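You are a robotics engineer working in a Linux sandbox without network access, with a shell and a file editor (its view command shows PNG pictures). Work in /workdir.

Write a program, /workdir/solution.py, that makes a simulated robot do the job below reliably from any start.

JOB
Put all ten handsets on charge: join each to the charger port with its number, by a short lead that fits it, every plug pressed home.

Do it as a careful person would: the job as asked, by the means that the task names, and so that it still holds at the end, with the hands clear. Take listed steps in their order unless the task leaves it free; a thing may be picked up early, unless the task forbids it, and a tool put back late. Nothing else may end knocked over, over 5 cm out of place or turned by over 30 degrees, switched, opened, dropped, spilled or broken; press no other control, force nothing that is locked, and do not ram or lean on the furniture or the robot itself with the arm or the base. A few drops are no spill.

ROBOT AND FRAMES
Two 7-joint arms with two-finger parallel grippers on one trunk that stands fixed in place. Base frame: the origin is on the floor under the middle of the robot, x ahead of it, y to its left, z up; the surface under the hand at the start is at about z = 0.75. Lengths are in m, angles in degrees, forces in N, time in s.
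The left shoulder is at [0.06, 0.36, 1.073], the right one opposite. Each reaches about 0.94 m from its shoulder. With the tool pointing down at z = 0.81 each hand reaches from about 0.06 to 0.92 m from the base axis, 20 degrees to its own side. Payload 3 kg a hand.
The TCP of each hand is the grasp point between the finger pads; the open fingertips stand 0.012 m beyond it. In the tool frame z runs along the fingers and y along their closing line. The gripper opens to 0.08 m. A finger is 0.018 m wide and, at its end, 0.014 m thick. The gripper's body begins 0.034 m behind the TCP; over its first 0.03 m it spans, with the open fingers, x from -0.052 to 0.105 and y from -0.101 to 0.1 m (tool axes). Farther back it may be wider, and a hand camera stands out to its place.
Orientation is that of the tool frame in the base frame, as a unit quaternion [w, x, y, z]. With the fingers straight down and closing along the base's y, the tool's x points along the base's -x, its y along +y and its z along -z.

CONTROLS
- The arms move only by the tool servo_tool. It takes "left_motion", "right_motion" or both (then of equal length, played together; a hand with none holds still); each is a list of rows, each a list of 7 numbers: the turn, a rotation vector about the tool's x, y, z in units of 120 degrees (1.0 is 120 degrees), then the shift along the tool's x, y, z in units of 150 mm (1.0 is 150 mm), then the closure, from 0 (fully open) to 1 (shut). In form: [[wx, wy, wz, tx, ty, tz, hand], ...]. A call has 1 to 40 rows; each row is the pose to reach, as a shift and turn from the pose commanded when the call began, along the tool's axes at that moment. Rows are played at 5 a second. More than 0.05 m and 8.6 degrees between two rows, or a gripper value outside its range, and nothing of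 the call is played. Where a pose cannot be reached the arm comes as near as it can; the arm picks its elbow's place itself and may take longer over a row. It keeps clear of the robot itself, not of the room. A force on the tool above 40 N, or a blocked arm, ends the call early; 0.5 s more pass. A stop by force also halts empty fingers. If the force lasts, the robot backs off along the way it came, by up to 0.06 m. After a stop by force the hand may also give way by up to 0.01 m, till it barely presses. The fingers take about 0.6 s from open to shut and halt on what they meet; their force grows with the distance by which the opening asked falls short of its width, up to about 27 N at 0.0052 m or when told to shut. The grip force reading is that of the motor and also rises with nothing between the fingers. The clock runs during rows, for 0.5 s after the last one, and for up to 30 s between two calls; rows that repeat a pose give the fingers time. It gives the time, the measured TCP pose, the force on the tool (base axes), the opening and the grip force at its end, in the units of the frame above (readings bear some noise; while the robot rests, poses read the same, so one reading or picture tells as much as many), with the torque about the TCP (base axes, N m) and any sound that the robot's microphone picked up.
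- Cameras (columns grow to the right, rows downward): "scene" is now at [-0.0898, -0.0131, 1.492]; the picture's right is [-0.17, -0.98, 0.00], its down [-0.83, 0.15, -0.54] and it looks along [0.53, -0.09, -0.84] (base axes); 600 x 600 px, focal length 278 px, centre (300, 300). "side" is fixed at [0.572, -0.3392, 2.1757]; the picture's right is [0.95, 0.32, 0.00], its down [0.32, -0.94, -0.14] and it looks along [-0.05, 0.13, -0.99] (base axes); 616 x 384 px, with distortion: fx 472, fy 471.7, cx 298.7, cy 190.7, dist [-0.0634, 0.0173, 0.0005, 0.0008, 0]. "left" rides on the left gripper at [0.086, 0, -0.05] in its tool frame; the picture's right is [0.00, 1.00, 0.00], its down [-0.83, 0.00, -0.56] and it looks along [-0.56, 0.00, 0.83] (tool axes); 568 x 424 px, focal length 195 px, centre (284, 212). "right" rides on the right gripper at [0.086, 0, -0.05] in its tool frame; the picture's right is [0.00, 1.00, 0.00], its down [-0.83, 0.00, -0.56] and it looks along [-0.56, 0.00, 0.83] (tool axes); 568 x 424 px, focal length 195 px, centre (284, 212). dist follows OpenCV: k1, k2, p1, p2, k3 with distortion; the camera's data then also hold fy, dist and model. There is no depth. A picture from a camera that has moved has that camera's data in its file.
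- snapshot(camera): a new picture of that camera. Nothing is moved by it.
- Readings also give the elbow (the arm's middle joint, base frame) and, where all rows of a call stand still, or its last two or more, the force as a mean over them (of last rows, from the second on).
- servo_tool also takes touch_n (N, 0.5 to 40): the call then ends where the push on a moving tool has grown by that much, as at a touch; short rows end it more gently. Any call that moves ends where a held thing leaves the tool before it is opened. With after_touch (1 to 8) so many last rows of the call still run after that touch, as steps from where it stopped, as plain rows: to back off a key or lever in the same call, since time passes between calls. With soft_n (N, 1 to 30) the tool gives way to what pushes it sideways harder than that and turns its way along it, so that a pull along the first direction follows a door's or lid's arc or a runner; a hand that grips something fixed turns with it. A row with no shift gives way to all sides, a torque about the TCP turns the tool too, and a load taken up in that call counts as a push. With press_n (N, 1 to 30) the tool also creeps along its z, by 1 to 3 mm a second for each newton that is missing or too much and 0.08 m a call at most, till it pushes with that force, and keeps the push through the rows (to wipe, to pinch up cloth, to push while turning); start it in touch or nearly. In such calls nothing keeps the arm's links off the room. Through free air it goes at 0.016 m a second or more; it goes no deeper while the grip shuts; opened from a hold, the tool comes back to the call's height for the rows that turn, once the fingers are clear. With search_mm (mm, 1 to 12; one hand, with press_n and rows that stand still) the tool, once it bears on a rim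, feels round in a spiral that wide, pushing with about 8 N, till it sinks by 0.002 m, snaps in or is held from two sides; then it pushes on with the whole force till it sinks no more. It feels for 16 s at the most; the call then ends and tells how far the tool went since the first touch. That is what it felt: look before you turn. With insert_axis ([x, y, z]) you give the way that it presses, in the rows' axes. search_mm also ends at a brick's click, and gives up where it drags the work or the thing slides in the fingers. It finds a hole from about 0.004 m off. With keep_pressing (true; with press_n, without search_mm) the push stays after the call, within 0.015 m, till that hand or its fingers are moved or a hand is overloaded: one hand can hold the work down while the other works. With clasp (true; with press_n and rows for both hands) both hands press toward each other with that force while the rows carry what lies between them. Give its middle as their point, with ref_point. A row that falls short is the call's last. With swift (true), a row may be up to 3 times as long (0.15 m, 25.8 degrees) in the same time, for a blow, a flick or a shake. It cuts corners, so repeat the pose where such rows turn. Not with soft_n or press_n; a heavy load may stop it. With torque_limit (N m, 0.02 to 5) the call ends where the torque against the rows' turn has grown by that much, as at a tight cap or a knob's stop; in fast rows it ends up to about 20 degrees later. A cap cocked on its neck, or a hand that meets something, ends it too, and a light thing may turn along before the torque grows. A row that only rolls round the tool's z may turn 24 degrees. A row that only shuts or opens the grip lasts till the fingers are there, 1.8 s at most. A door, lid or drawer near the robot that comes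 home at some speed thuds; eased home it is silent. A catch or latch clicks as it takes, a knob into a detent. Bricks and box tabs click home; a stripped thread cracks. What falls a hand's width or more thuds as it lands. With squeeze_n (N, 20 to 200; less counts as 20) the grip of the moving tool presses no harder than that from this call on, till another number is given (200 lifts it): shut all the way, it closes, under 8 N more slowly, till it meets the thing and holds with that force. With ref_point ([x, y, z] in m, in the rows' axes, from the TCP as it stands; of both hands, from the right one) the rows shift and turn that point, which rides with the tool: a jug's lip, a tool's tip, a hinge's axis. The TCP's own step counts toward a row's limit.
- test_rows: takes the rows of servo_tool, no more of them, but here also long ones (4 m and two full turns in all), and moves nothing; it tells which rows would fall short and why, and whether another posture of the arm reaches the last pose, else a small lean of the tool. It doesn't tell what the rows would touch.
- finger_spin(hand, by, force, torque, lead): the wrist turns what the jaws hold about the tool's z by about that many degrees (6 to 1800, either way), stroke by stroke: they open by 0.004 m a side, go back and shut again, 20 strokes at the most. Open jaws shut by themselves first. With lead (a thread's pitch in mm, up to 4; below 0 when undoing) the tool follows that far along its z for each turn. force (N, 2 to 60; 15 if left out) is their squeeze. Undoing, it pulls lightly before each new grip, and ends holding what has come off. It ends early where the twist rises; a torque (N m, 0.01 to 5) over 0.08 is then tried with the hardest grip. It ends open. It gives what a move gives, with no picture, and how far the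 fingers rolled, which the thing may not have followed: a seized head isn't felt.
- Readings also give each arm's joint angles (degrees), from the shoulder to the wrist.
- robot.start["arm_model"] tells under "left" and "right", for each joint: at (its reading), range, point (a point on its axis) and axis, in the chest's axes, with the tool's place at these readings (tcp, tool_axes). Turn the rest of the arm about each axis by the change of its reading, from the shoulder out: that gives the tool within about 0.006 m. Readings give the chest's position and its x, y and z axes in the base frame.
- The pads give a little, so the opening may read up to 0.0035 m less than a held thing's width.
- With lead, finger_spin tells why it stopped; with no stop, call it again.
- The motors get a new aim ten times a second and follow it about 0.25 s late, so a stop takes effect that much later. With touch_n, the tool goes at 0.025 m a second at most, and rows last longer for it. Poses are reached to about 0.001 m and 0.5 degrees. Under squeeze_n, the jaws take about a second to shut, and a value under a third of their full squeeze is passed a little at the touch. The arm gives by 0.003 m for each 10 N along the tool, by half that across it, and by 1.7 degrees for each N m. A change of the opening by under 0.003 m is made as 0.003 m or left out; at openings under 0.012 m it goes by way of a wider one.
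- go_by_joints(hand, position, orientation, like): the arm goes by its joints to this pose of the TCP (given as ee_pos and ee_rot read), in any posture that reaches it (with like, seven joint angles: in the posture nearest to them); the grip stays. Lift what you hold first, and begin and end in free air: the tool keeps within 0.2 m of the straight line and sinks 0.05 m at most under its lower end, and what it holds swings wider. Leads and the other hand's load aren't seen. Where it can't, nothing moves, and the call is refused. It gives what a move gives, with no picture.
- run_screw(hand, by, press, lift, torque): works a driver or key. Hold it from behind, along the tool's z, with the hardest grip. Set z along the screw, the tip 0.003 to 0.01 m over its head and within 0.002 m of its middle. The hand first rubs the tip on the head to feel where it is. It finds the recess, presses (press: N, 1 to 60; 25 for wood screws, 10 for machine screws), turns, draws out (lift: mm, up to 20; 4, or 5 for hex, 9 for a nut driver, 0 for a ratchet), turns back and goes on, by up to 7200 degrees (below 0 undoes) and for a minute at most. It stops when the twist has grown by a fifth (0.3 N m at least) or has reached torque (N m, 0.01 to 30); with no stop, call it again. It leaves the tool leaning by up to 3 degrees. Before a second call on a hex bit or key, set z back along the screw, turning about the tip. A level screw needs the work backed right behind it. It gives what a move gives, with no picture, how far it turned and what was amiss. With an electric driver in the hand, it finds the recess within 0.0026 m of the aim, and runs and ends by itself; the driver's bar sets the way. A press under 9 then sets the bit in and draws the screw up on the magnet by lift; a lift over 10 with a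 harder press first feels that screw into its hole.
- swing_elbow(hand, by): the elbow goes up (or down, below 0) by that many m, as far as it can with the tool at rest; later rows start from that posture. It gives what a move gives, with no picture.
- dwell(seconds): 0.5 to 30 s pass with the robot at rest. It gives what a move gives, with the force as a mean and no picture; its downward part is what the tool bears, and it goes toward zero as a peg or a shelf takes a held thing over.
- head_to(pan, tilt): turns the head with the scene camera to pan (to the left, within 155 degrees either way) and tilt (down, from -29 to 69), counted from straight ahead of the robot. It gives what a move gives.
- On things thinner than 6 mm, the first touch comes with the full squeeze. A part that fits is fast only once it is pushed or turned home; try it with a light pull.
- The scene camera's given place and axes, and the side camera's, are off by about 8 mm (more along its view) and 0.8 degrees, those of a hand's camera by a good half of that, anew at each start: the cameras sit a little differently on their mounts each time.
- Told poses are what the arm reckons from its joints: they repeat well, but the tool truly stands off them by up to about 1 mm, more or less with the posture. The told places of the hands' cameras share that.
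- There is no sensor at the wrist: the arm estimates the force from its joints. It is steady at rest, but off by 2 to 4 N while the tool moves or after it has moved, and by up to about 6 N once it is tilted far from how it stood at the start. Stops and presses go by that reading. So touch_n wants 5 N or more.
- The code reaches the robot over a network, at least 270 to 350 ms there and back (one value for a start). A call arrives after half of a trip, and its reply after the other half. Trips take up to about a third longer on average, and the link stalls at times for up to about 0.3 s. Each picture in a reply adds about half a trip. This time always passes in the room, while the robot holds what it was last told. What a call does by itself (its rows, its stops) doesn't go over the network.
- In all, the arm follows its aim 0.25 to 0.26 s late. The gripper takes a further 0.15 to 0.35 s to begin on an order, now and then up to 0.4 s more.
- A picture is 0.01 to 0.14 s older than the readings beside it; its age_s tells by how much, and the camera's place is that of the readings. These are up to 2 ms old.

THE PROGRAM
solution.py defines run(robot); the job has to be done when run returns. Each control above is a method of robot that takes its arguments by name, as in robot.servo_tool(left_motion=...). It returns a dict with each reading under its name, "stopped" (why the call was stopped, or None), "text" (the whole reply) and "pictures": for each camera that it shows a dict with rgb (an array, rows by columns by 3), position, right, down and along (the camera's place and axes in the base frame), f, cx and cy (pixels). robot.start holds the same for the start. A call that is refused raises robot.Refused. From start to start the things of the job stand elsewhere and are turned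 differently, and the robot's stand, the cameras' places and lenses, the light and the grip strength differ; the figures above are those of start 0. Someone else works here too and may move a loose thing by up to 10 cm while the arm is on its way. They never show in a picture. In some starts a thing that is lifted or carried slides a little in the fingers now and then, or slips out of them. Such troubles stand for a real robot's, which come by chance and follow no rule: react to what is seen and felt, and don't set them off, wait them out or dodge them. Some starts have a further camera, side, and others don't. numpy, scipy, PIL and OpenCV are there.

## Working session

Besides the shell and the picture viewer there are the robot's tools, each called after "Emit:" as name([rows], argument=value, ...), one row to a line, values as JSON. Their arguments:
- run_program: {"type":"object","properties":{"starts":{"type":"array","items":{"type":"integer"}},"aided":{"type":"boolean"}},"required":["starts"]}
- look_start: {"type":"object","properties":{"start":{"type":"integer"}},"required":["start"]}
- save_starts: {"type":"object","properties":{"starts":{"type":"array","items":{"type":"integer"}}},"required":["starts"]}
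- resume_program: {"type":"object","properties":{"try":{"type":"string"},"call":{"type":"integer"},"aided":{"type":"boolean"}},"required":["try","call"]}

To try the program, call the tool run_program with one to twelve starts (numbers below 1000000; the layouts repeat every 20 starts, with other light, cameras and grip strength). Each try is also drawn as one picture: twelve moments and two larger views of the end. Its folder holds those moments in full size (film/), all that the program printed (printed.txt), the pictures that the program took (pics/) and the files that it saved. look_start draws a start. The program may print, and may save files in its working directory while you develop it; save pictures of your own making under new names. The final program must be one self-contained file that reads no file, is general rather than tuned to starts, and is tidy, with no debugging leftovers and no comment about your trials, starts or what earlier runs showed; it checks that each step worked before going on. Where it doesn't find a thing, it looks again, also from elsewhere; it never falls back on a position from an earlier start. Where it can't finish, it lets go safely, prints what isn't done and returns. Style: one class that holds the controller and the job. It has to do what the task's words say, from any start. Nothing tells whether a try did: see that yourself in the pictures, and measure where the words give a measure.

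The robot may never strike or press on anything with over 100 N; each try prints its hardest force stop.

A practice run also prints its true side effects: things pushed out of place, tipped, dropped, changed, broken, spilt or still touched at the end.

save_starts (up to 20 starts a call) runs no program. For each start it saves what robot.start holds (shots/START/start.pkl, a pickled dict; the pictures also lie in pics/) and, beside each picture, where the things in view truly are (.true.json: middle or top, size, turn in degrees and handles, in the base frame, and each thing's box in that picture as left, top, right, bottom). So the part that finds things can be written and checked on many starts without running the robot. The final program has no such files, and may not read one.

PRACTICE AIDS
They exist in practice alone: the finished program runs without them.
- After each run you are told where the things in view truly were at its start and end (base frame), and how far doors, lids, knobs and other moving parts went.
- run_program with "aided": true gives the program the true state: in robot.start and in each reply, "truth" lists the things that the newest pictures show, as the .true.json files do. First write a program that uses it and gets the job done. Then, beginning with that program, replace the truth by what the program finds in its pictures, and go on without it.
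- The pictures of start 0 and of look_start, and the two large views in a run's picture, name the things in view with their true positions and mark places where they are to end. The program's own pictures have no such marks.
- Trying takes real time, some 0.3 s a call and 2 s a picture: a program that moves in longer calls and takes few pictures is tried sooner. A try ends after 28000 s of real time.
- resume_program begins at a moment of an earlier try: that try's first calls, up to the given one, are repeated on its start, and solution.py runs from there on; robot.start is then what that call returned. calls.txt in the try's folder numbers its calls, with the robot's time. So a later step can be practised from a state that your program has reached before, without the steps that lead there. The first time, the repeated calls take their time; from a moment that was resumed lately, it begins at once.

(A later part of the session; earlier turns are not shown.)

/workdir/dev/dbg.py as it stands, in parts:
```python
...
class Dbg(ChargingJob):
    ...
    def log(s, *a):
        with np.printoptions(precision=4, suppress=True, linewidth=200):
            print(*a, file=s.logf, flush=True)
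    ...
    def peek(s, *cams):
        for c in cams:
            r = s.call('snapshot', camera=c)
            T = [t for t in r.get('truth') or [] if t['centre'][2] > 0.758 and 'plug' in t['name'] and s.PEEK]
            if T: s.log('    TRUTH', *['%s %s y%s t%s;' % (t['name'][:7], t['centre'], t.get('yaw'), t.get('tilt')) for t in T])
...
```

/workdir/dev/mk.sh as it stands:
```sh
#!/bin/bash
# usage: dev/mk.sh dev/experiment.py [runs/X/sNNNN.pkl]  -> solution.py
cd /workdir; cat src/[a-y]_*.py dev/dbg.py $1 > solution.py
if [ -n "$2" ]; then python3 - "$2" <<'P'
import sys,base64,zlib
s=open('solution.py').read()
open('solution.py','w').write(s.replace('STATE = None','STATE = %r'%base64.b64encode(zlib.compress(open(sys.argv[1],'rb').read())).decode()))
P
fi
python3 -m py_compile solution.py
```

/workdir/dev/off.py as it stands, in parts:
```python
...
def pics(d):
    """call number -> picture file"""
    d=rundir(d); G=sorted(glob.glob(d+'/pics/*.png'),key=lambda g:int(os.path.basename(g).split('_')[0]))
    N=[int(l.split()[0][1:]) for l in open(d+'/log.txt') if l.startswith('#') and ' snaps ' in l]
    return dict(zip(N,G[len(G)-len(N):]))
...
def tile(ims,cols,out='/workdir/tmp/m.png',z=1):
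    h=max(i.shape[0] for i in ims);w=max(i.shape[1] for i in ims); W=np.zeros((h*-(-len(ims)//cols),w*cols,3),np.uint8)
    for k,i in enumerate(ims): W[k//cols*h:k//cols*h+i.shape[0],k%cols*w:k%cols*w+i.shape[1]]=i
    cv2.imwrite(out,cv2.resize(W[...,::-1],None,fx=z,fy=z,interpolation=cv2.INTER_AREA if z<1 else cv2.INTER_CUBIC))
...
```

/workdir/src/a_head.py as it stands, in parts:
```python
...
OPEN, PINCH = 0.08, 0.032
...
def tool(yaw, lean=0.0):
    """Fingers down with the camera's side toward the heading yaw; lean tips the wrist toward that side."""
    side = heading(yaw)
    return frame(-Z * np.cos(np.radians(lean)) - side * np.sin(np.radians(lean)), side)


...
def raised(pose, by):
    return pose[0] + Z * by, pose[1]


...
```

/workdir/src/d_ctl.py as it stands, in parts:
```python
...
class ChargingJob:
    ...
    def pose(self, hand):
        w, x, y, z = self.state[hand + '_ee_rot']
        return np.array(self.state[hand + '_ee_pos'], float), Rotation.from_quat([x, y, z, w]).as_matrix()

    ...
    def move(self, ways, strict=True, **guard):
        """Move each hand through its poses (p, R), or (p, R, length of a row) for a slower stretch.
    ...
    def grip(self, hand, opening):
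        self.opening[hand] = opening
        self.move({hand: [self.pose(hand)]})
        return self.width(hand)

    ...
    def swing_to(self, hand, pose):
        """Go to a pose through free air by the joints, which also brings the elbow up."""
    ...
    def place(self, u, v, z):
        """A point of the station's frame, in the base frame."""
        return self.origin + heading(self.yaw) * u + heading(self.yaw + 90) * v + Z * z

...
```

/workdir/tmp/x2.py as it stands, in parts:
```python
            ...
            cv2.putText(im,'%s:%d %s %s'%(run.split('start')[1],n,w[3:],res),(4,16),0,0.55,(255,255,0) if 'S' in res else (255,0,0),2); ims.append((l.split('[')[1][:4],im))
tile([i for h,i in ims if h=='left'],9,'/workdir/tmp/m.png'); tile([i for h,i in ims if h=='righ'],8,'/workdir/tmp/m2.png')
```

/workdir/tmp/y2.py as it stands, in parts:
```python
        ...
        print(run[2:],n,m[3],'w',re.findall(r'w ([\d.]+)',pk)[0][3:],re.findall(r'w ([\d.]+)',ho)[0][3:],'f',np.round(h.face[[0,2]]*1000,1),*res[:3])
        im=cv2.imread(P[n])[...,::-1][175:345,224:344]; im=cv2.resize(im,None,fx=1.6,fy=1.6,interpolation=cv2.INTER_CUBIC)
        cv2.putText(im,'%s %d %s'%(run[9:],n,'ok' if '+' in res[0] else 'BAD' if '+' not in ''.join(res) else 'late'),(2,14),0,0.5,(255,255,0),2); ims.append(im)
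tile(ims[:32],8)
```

View /workdir/tmp/m.png

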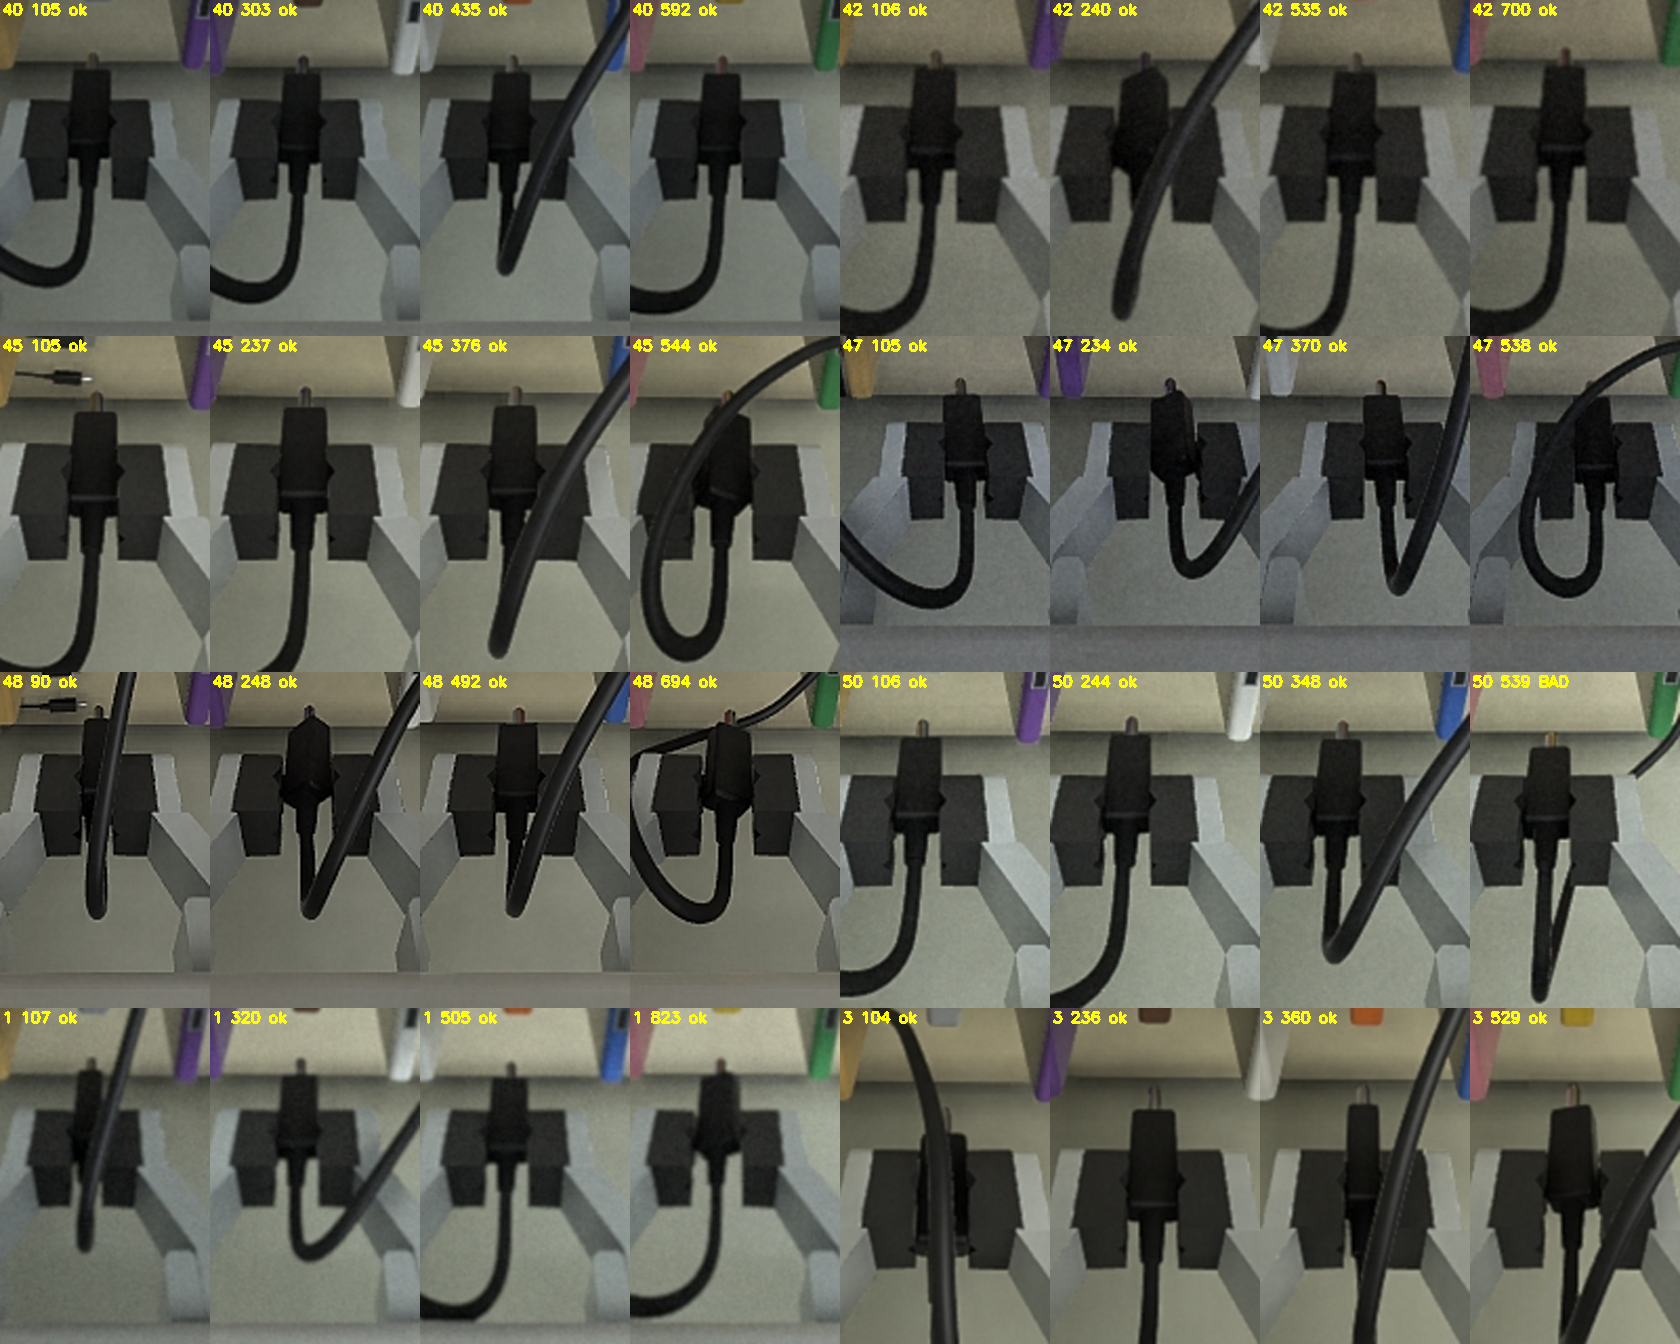

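```bash
cd /workdir; sed -e 's/\[175:345,224:344\]/[225:385,234:334]/' -e 's/fx=1.6,fy=1.6/fx=2.1,fy=2.1/' -e 's/res\[:3\]/res[:5]/' -e 's/ims\[:32\],8/ims[:40],8/' tmp/y2.py > tmp/y5.py; python3 tmp/y5.py 031_start{40,42,45,47,48,50}
```

```text
1_start40 179 246 w 123 126 f [ 1.  23.5] [-2.5 -8.4 29.2][ -3 -10  -3] R[ 1.4  2.1 23.9] [-0.3  4.9 13.8][-1  4 -9] [ 4.4  5.3 24.3][ 3  4 -6] R[ 3.9  2.7 23.5]
1_start40 225 180 w 060 060 f [ 0.2 23.2] [ 2.1 -2.4 27.8][ 1 -3 -3] R[ 1.2  0.6 24.3]+
1_start40 362 270 w 118 112 f [ 0.1 22.8] [ 1.2  0.3 24.4][ 1  0 -5]+
1_start40 520 270 w 109 112 f [-0.1 22.5] [ 0.4  0.3 25.3][ 0  0 -8]+
1_start40 666 270 w 109 112 f [-0.1 22.7] [-0.6 -0.8 26.4][-1 -1 -4] R[ 0.8  1.1 22.5]+
1_start40 740 270 w 109 112 f [ 0.  22.2] [-0.6  1.2 23.4][-2  0 -6]+
1_start40 829 270 w 109 112 f [-0.1 23.3] [-0.8  0.2 23.6][-2  0 -7]+
1_start42 158 270 w 111 108 f [-0.9 23.5] [-0.9  0.2 27.8][-1  1 -6]+
1_start42 310 259 w 119 122 f [ 0.5 21.9] [-1.8 -6.3 31. ][-2 -7 -2] R[ 1.3  3.4 30.2] [-4.9 -3.3 29.6][-5 -4 -1] [ 5.3 -3.4 23.9][ 5 -4 -6]
1_start42 356 252 w 119 124 f [ 0.1 22.8] [-5.   3.7 31.8][-4  4 -2] R[ 1.6  1.5 30.2] [-6.9 -3.6 30. ][-7 -4  0] [ 0.7 -6.1 24. ][ 0 -6 -6] R[ 4.   0.  19.8]
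1_start42 422 180 w 059 057 f [ 0.3 22.8] [-3.   4.7 30.1][-3  4 -7]+
1_start42 615 270 w 119 119 f [ 1.  22.7] [-2.1  0.8 25.8][-2  0 -7]+
1_start42 759 270 w 108 111 f [-0.3 22.5] [-1.   0.3 24.9][-1  0 -6]+
1_start42 827 270 w 116 119 f [ 1.  22.7] [-1.7 -1.1 26.3][-2 -2 -7]+
1_start42 888 259 w 119 122 f [ 0.5 22.8] [-0.4 -2.5 30.8][ 0 -4 -2] R[ 0.9  2.2 29.9] [-5.4 -1.  29.5][-6 -1  0] [ 0.8 -2.9 23.8][ 0 -4 -5] R[ 2.6  2.  21.5]
1_start42 942 270 w 108 111 f [ 0.5 22.4] [-1.3  1.5 24.7][-2  0 -6]+
1_start45 165 270 w 107 111 f [-0.2 23.5] [-0.3 -0.3 24.7][ 0  0 -6]+
1_start45 288 270 w 118 118 f [-0.2 22.2] [-0.4 -2.7 25.3][-1 -3 -7]+
1_start45 460 270 w 111 111 f [ 0.4 22.6] [-0.3  1.1 24.8][ 0  0 -8]+
1_start45 620 270 w 107 111 f [-0.4 23. ] [-0.3  0.1 25.5][ 0  0 -5]+
1_start45 689 270 w 107 111 f [ 0.2 22.6] [-0.1  0.2 24.6][-1  0 -6]+
1_start45 783 180 w 059 059 f [ 0.1 22.3] [-1.1  1.2 19.2][-1  1 -6]+
1_start47 165 270 w 114 117 f [-0.5 22.5] [ 1.   0.4 24.8][ 0  0 -5]+
1_start47 287 270 w 114 111 f [-0.1 22.2] [-0.2  1.  23.5][-1  1 -5]+
1_start47 455 270 w 108 111 f [ 0.2 24. ] [ 0.6  1.2 25.4][ 0  1 -5]+
1_start47 615 270 w 108 111 f [-0.5 22.9] [ 0.1  0.9 25.3][ 0  1 -6]+
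1_start47 673 270 w 108 111 f [ 0.6 22.8] [ 0.1  0.  25.3][-1 -2 -7]+
1_start47 773 256 w 123 123 f [-0.7 23.2] [-1.4 -7.1 32.4][-3 -7 -1] [-3.3  4.1 26.3][-2  5 -6] R[-0.9  2.8 16.1] [-0.8  2.6 16.6][  0   4 -10] R[-0.4  0.5 14.9]
1_start47 820 270 w 108 111 f [-0.9 23. ] [ 0.4 -1.1 23.2][-1 -1 -6]+
1_start48 174 180 w 061 061 f [ 0.3 22.5] [-0.1 -0.8 24.2][-1 -1 -6]+
1_start48 322 259 w 119 122 f [ 0.2 23.1] [-2.6 -2.9 28.4][-3 -4 -2] R[ 0.9  1.6 27.3] [-4.1 -1.6 27.1][-4 -2 -1] [-0.4 -2.7 20.7][-1 -4 -5] R[ 2.3  3.3 15.9]
1_start48 577 270 w 112 114 f [-0.3 23. ] [-0.3  1.5 25.1][-1  1 -9]+
1_start48 759 270 w 119 113 f [-0.4 22.3] [-2.2  6.7 26.1][-2  6 -3] R[ 0.9  0.2 21.6]+
1_start48 874 266 w 118 120 f [ 0.1 23.5] [-5.1 -1.7 29.7][-5 -2 -2] R[ 0.8  3.  22.1]+
1_start48 988 263 w 120 121 f [-0.2 23. ] [ 0.4 -2.5 29.7][ 0 -3 -2] R[ 1.4  2.9 26. ] [-2.6 -0.4 26.6][-3  0 -1] [ 0.6 -6.8 15. ][  1  -8 -11]
1_start48 1048 180 w 061 061 f [ 0.2 21.7] [-0.5 -0.4 23.9][ 0 -1 -7]+
1_start50 171 270 w 109 112 f [-0.5 22.9] [-0.7 -0.8 24.5][-1 -1 -7]+
1_start50 296 270 w 118 112 f [ 0.  22.1] [-0.4  1.  25.1][-1  0 -6]+
1_start50 425 270 w 109 112 f [-0.1 23.3] [-0.8  0.5 25.7][-1  0 -6]+
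```

View /workdir/tmp/m.png

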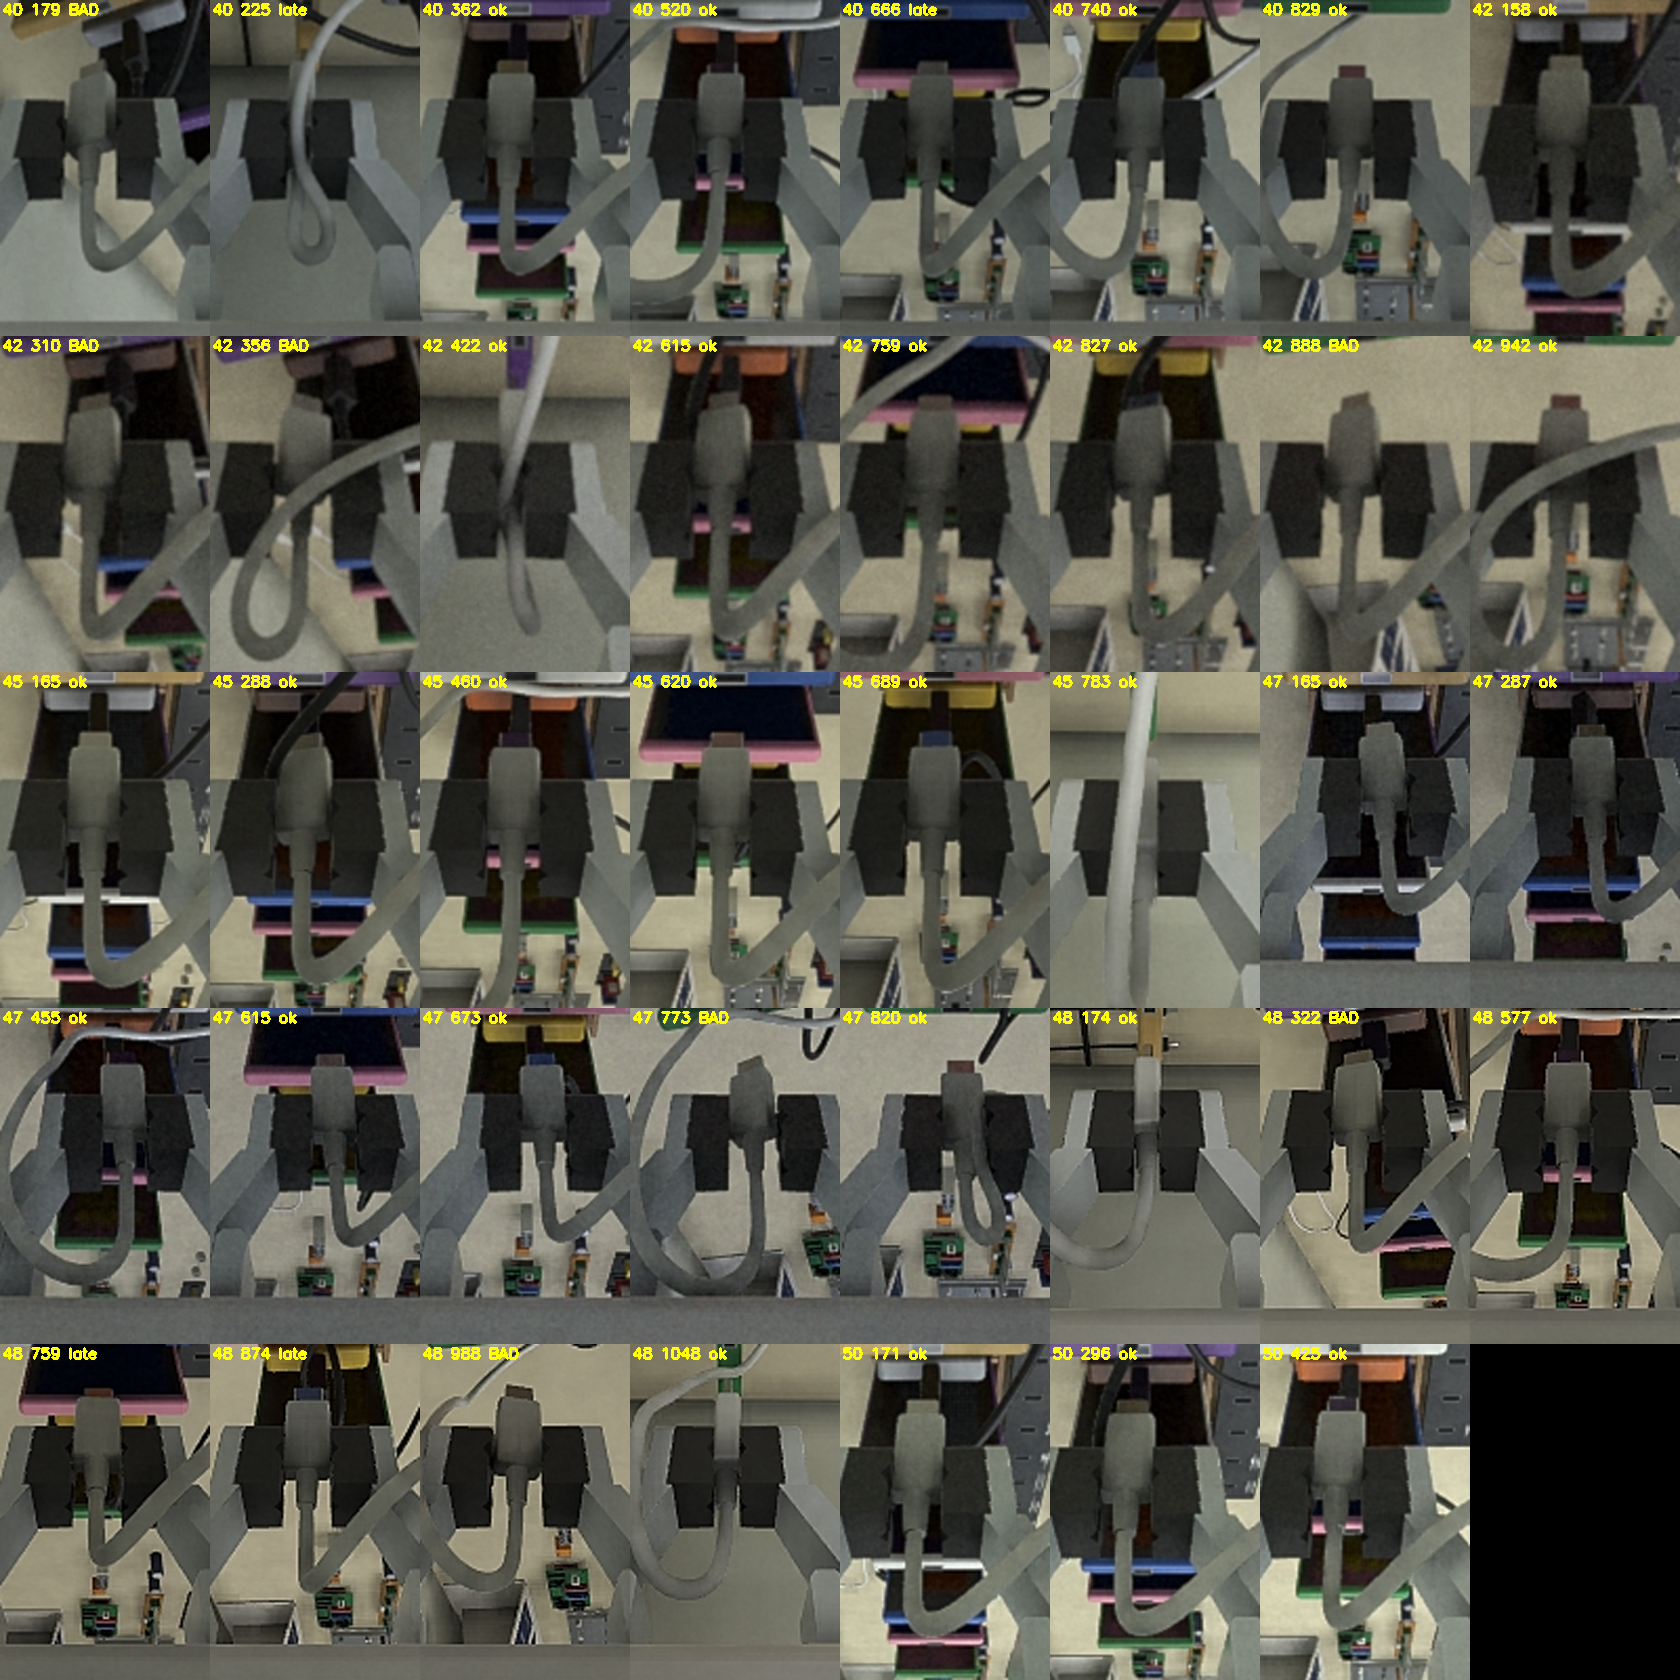

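```bash
cd /workdir; cat > tmp/a2.py <<'E'
exec(open('/workdir/dev/off.py').read())
ims=[]
for d in sorted(glob.glob('/workdir/runs/0[12]*')):
    if not os.path.exists(d+'/log.txt'): continue
    run=os.path.basename(d)
    try: P=pics(run)
    except Exception as e: continue
    w={'left':0.08,'right':0.08}; held=None
    for l in open(d+'/log.txt'):
        if re.match(r'<+ pick',l): held='left' if re.search(r'\[<held white',l) else None
        if re.match(r'<+ hand_over',l) or 'SETBACK' in l: held=None
        if l.startswith('#') and held and 'snaps camer=left' in l:
            n=int(l.split()[0][1:])
            if n in P: print(run,n,P[n].split('/')[-1]); 
E
python3 tmp/a2.py | head -40
```

```text
(no output)
```

```bash
cd /workdir; cat dev/k2.py | head -30; ls runs/031_start45/s06*.pkl; cat > dev/k3.py <<'E'

STATE = None
def run(robot):
    j = Dbg(robot)
    import base64, zlib
    vars(j).update(pickle.loads(zlib.decompress(base64.b64decode(STATE))))
    slot = j.slots[2]
    try:
        j.opening['right'] = OPEN
        side = j.place(0.07, slot.v - 0.17, 1.04), tool(280, 20)
        back = j.place(0.13, slot.v - 0.07, 1.03), tool(330, 0)
        j.swing_to('right', raised(side, 0.12)); j.move({'right': [side]}, strict=False)
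        j.peek('left', 'right')
        j.move({'right': [back]}, strict=False)
        j.peek('right')
        j.held['left'] = None
        j.grip('left', 0.026)
        j.peek('left', 'right')
        p, R = j.pose('left')
        for d in (0.02, 0.045, 0.07, 0.09, 0.11, 0.14):
            j.move({'left': [(p - R[:, 2] * d, R, 0.012)]}, strict=False)
            j.peek('left', 'right')
        print(dict(j.heard))
    except Exception:
        traceback.print_exc(limit=-2)
E
dev/mk.sh dev/k3.py runs/031_start45/s0662.pkl; sed -n '660,670p' runs/031_start45/calls.txt | cut -c1-150
```

```text
STATE = None
def run(robot):
    j = Dbg(robot)
    import base64, zlib
    vars(j).update(pickle.loads(zlib.decompress(base64.b64decode(STATE))))
    slot = j.slots[9]; hand = 'right'; held = j.held[hand]
    seated = upright(held, slot.socket, j.yaw + 270)
    def truth():
        r = j.call('snapshot', camera='right')
        return [(t['centre'], t.get('tilt'), t.get('yaw')) for t in r['truth'] if t['name'].startswith('narrow') and t['centre'][2] > 0.88], [(t['name'][:8], t['centre'], t.get('tilt')) for t in r['truth'] if 'hands' in t['name'] and t['centre'][1] < -0.3]
    def go(dx, dy, n):
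        o = np.array([dx, dy, 0]) / 1000
        j.move({hand: [(seated[0] + o + Z * 0.012, seated[1], 0.006)]})
        r = j.call('servo_tool', right_motion=[j.row(hand, *j.pose(hand))] * 10, insert_axis=(-j.pose(hand)[1][2]).tolist(), press_n=n)
        j.log('RES', dx, dy, n, np.round((j.pose(hand)[0] - seated[0]) * 1000, 1), j.state['right_force'], j.snaps, truth())
    j.log('RES', truth(), seated[0], slot.socket)
    for dy in (0, -1, 1, -2, 2):
        for dx in (0, -1.2, 1.2):
            go(dx, dy, 6)
            if j.snaps: return
            j.move({hand: [(*at_height(j.pose(hand), seated[0][2] + 0.012), 0.004)]})
    go(0, 0, 20)
runs/031_start45/s0600.pkl
runs/031_start45/s0619.pkl
runs/031_start45/s0625.pkl
runs/031_start45/s0660.pkl
runs/031_start45/s0662.pkl
runs/031_start45/s0667.pkl
runs/031_start45/s0688.pkl
runs/031_start45/s0694.pkl
660 1471.8 s go_by_joints
661 1474.2 s servo_tool
662 1478.2 s servo_tool
663 1478.6 s snapshot
664 1479.8 s servo_tool
665 1484.9 s servo_tool
666 1486.1 s servo_tool
667 1488.9 s servo_tool
668 1491.7 s servo_tool
669 1493.7 s go_by_joints
670 1495.2 s servo_tool
```

Emit:
resume_program(try="031_start45", call=665, aided=true)

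```text
start 45: the program ran to its end; ended at 1510 s after 27 calls; force stops 0; side effects: cs lead2 is still touched; picture: runs/032_start45/film.png
truly, at the start (base frame, m): short white lead middle [0.638, 0.206, 0.752]; wide white plug middle [0.616, 0.119, 0.754], turned -101.0 degrees; narrow white plug middle [0.658, 0.119, 0.753], turned 92.0 degrees; short black lead middle [0.332, -0.512, 0.752]; wide black plug middle [0.277, -0.44, 0.754], turned 114.0 degrees; round-pin black plug middle [0.315, -0.423, 0.754], turned -105.0 degrees; short white lead middle [0.448, 0.19, 0.752]; wide white plug middle [0.46, 0.101, 0.754], turned -39.0 degrees; narrow white plug middle [0.499, 0.117, 0.753], turned 108.0 degrees; short white lead middle [0.348, 0.185, 0.753]; wide white plug middle [0.292, 0.113, 0.754], turned 24.0 degrees; narrow white plug middle [0.33, 0.1, 0.753], turned -11.0 degrees; short black lead middle [0.642, -0.401, 0.752]; wide black plug middle [0.626, -0.312, 0.754], turned 86.0 degrees; round-pin black plug middle [0.668, -0.314, 0.754], turned -108.0 degrees; short white lead middle [0.591, -0.528, 0.752]
truly, at the end (base frame, m): short white lead middle [0.358, -0.014, 0.777]; wide white plug middle [0.432, -0.058, 0.79], turned -89.0 degrees; narrow white plug middle [0.327, 0.106, 0.755], turned -173.0 degrees; short black lead middle [0.469, -0.321, 0.882]; wide black plug middle [0.432, -0.287, 0.79], turned -90.0 degrees; round-pin black plug middle [0.508, -0.286, 0.883], turned -180.0 degrees; short white lead middle [0.429, -0.091, 0.918]; wide white plug middle [0.415, -0.097, 0.798], turned -126.0 degrees; narrow white plug middle [0.507, -0.096, 0.914], turned 90.0 degrees; short white lead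 middle [0.457, -0.295, 0.879]; wide white plug middle [0.432, -0.324, 0.79], turned -90.0 degrees; narrow white plug middle [0.508, -0.324, 0.914], turned 90.0 degrees; short black lead middle [0.465, 0.013, 0.878]; wide black plug middle [0.432, -0.02, 0.79], turned -89.0 degrees; round-pin black plug middle [0.508, -0.021, 0.884], turned 0.0 degrees; short white lead middle [0.591, -0.528, 0.752]
{'pop': 1}
```

```bash
cd /workdir; cut -c1-200 runs/032_start45/log.txt; python3 - <<'E'
exec(open('/workdir/dev/off.py').read())
P=pics('032_start45'); ns=[k for k in P if 'right' in P[k]]
ims=[]
for n in ns:
    im=cv2.imread(P[n])[...,::-1].copy(); cv2.putText(im,str(n),(4,16),0,0.55,(255,255,0),2); ims.append(im)
tile(ims,3)
ims=[]
for n in [k for k in P if 'left' in P[k]]:
    im=cv2.imread(P[n])[...,::-1].copy(); cv2.putText(im,str(n),(4,16),0,0.55,(255,255,0),2); ims.append(im)
tile(ims,3,'/workdir/tmp/m2.png')
E
```

```text
#1 t=1487.6 r=7 go_by hand=right | p=[0.5022, -0.2278, 1.1598] w=0.0322 F=[-1.5, -0.9, 1.1] q=[10, -18, -1, 126, 21, 73, -97] 
#2 t=1489.2 r=11 servo right=3 | p=[0.5017, -0.2291, 1.0404] w=0.0795 F=[-0.6, 0.5, 0.5] q=[11, -12, -1, 138, 24, 56, -104] 
#3 t=1489.2 r=13 snaps camer=left 
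#4 t=1489.2 r=15 snaps camer=right 
#5 t=1492.5 r=21 servo right=7 | p=[0.5618, -0.1272, 1.0296] w=0.0795 F=[-1.8, -1.1, 1.1] q=[18, 4, 7, 120, -1, 56, -125] 
#6 t=1492.5 r=23 snaps camer=right 
#7 t=1494.4 r=27 servo left_=1 | p=[0.4271, -0.0578, 0.8034] w=0.0259 F=[0.4, -1.8, 0.1] q=[7, 36, 42, 126, -79, 36, 111] 
#8 t=1494.4 r=28 snaps camer=left 
#9 t=1494.4 r=29 snaps camer=right 
#10 t=1496.7 r=33 servo left_=2 | p=[0.4206, -0.0575, 0.8215] w=0.0259 F=[0.0, -1.3, -1.3] q=[6, 33, 44, 127, -76, 36, 109] 
#11 t=1496.7 r=34 snaps camer=left 
#12 t=1496.7 r=35 snaps camer=right 
#13 t=1499.1 r=39 servo left_=3 | p=[0.4113, -0.0585, 0.8459] w=0.0259 F=[0.8, -1.4, 1.3] q=[4, 29, 46, 130, -72, 36, 107] 
#14 t=1499.1 r=40 snaps camer=left 
#15 t=1499.1 r=41 snaps camer=right 
#16 t=1501.5 r=44 servo left_=3 | p=[0.4039, -0.0574, 0.8685] w=0.0259 F=[-0.4, -3.7, 0.8] q=[2, 25, 49, 132, -67, 36, 104] 
#17 t=1501.5 r=45 snaps camer=left 
#18 t=1501.5 r=46 snaps camer=right 
#19 t=1503.9 r=49 servo left_=2 | p=[0.3958, -0.0584, 0.8886] w=0.0259 F=[0.8, -0.8, -0.2] q=[0, 21, 52, 133, -62, 36, 101]  heard: pop
#20 t=1503.9 r=50 snaps camer=left 
#21 t=1503.9 r=51 snaps camer=right 
#22 t=1506.0 r=53 servo left_=2 | p=[0.3889, -0.0578, 0.907] w=0.0259 F=[0.4, -1.5, 1.1] q=[-3, 18, 57, 134, -58, 36, 99] 
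#23 t=1506.0 r=54 snaps camer=left 
#24 t=1506.0 r=56 snaps camer=right 
#25 t=1508.5 r=58 servo left_=3 | p=[0.3786, -0.0575, 0.9342] w=0.0259 F=[-1.1, -1.8, 1.0] q=[-8, 11, 62, 136, -48, 36, 93] 
#26 t=1508.5 r=59 snaps camer=left 
#27 t=1508.5 r=60 snaps camer=right 
```

View /workdir/tmp/m.png

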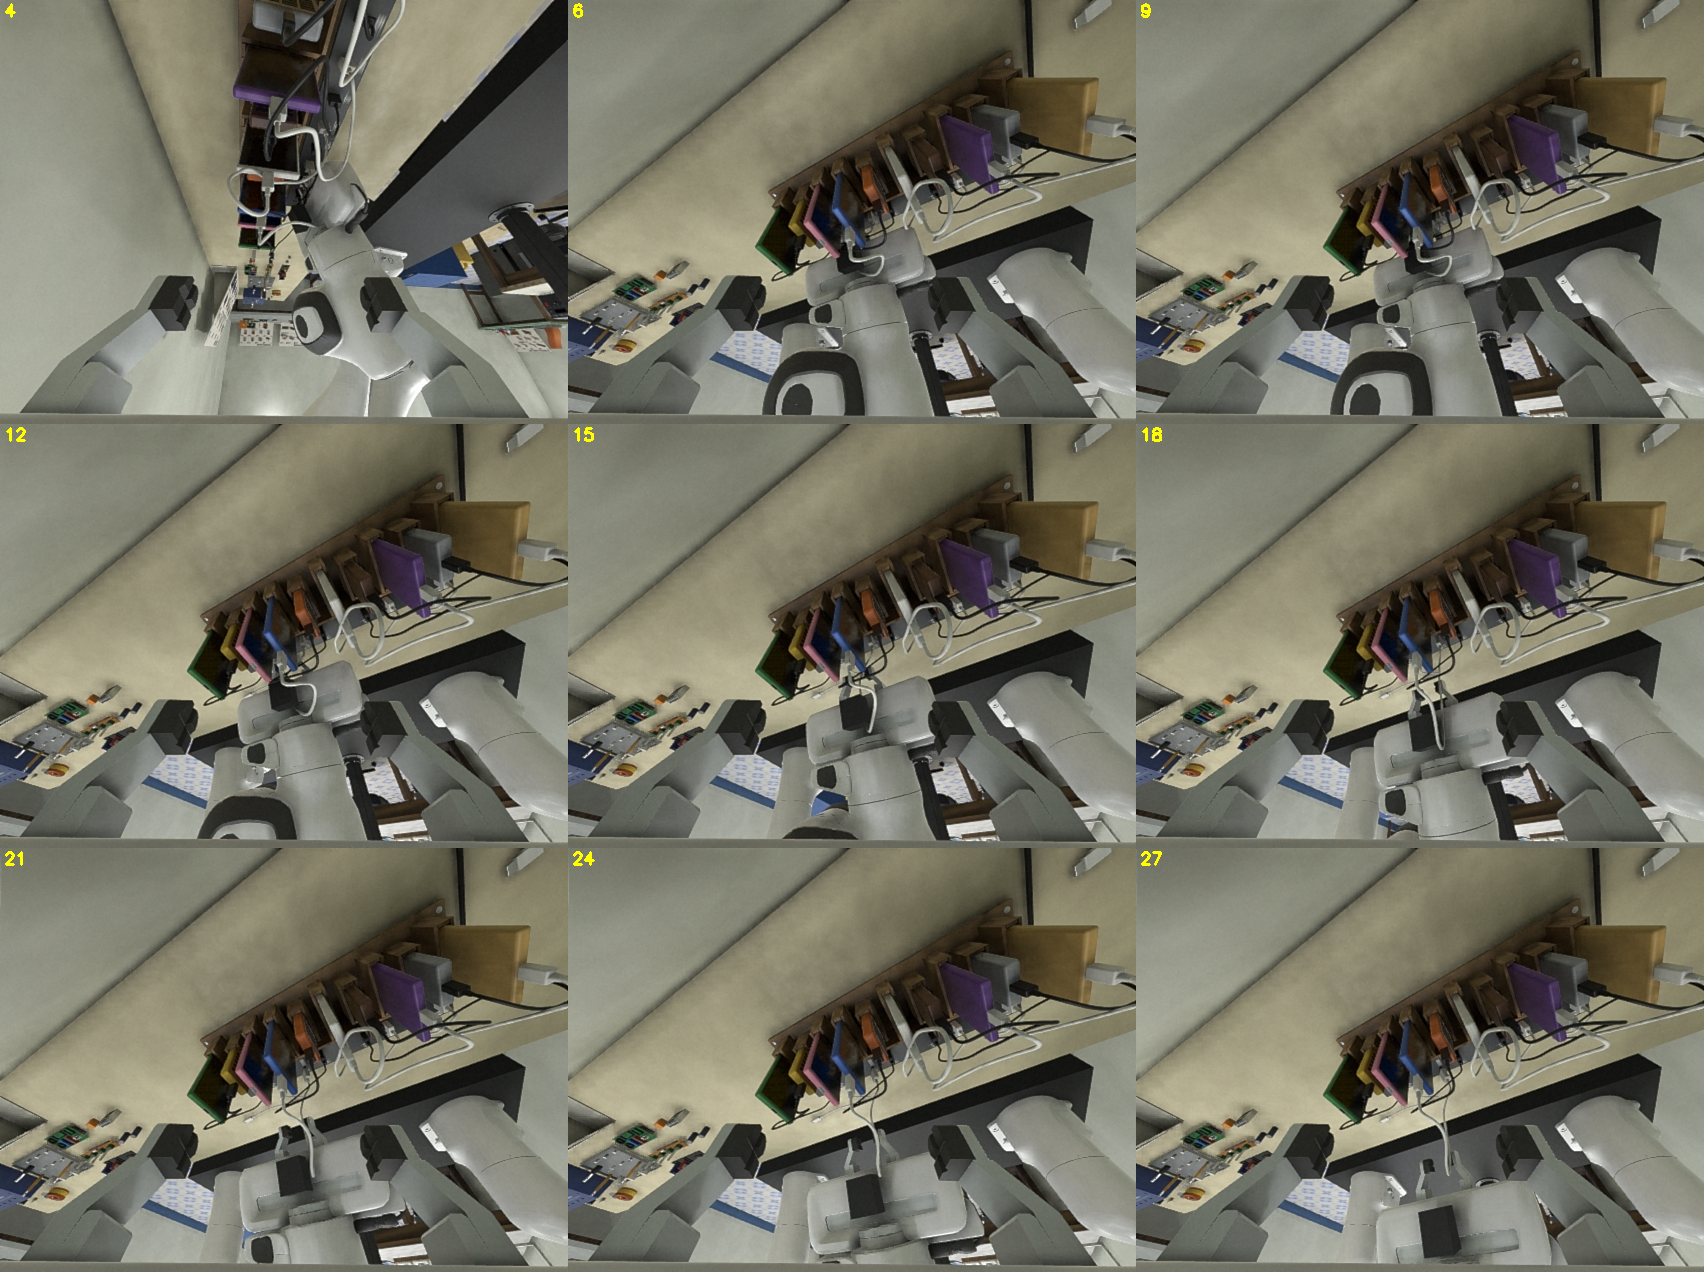

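View /workdir/tmp/m2.png

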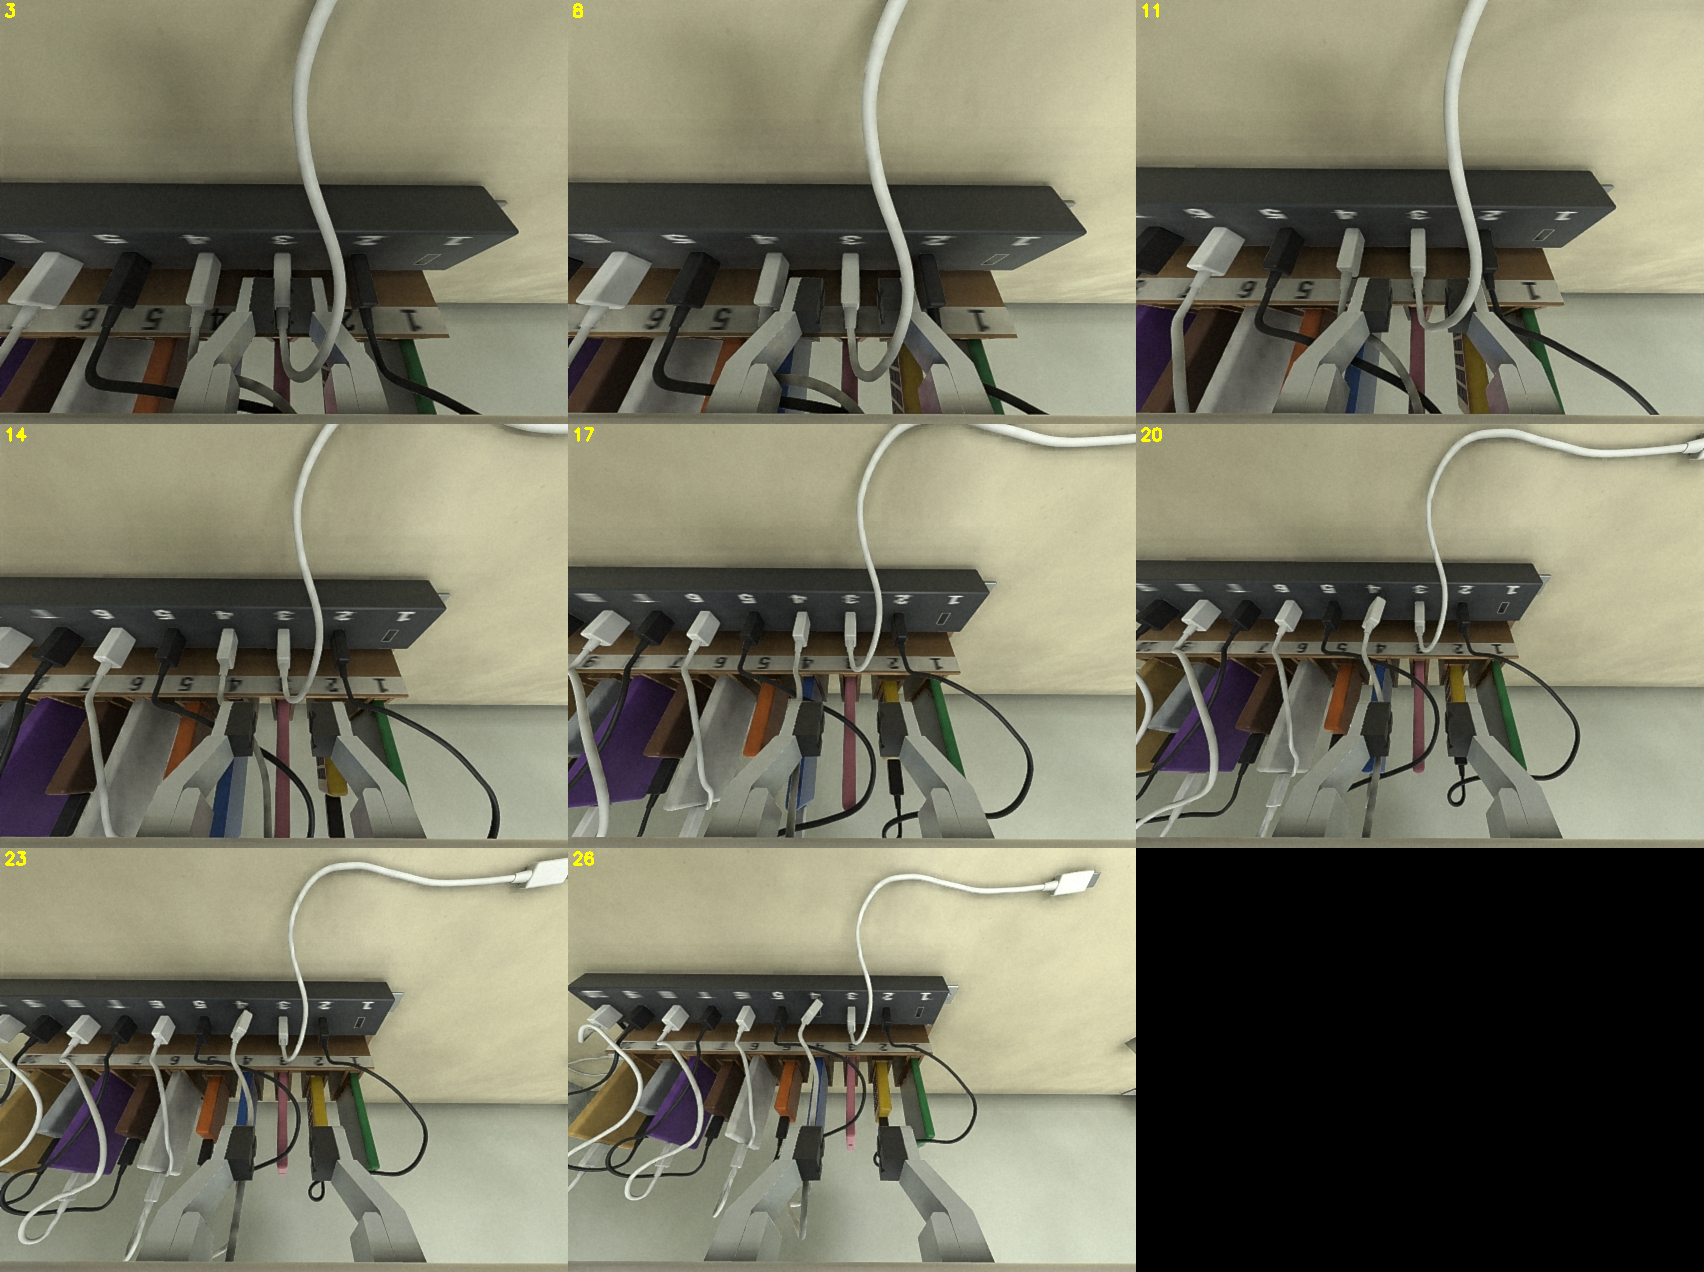

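```bash
cd /workdir; python3 - <<'E'
exec(open('/workdir/dev/off.py').read())
P=pics('032_start45')
ims=[]
for n,(x,y) in ((4,(215,135)),(6,(230,185)),(12,(230,195)),(15,(230,200)),(18,(230,210)),(21,(230,225))):
    im=cv2.imread(P[n])[...,::-1][y:y+140,x:x+140]; im=cv2.resize(im,None,fx=4,fy=4,interpolation=cv2.INTER_CUBIC)[::-1,::-1].copy(); im=(255*(im/255.)**0.7).astype(np.uint8); cv2.putText(im,str(n),(4,16),0,0.55,(255,255,0),2); ims.append(im)
tile(ims,3)
E
```

```text
(no output)
```

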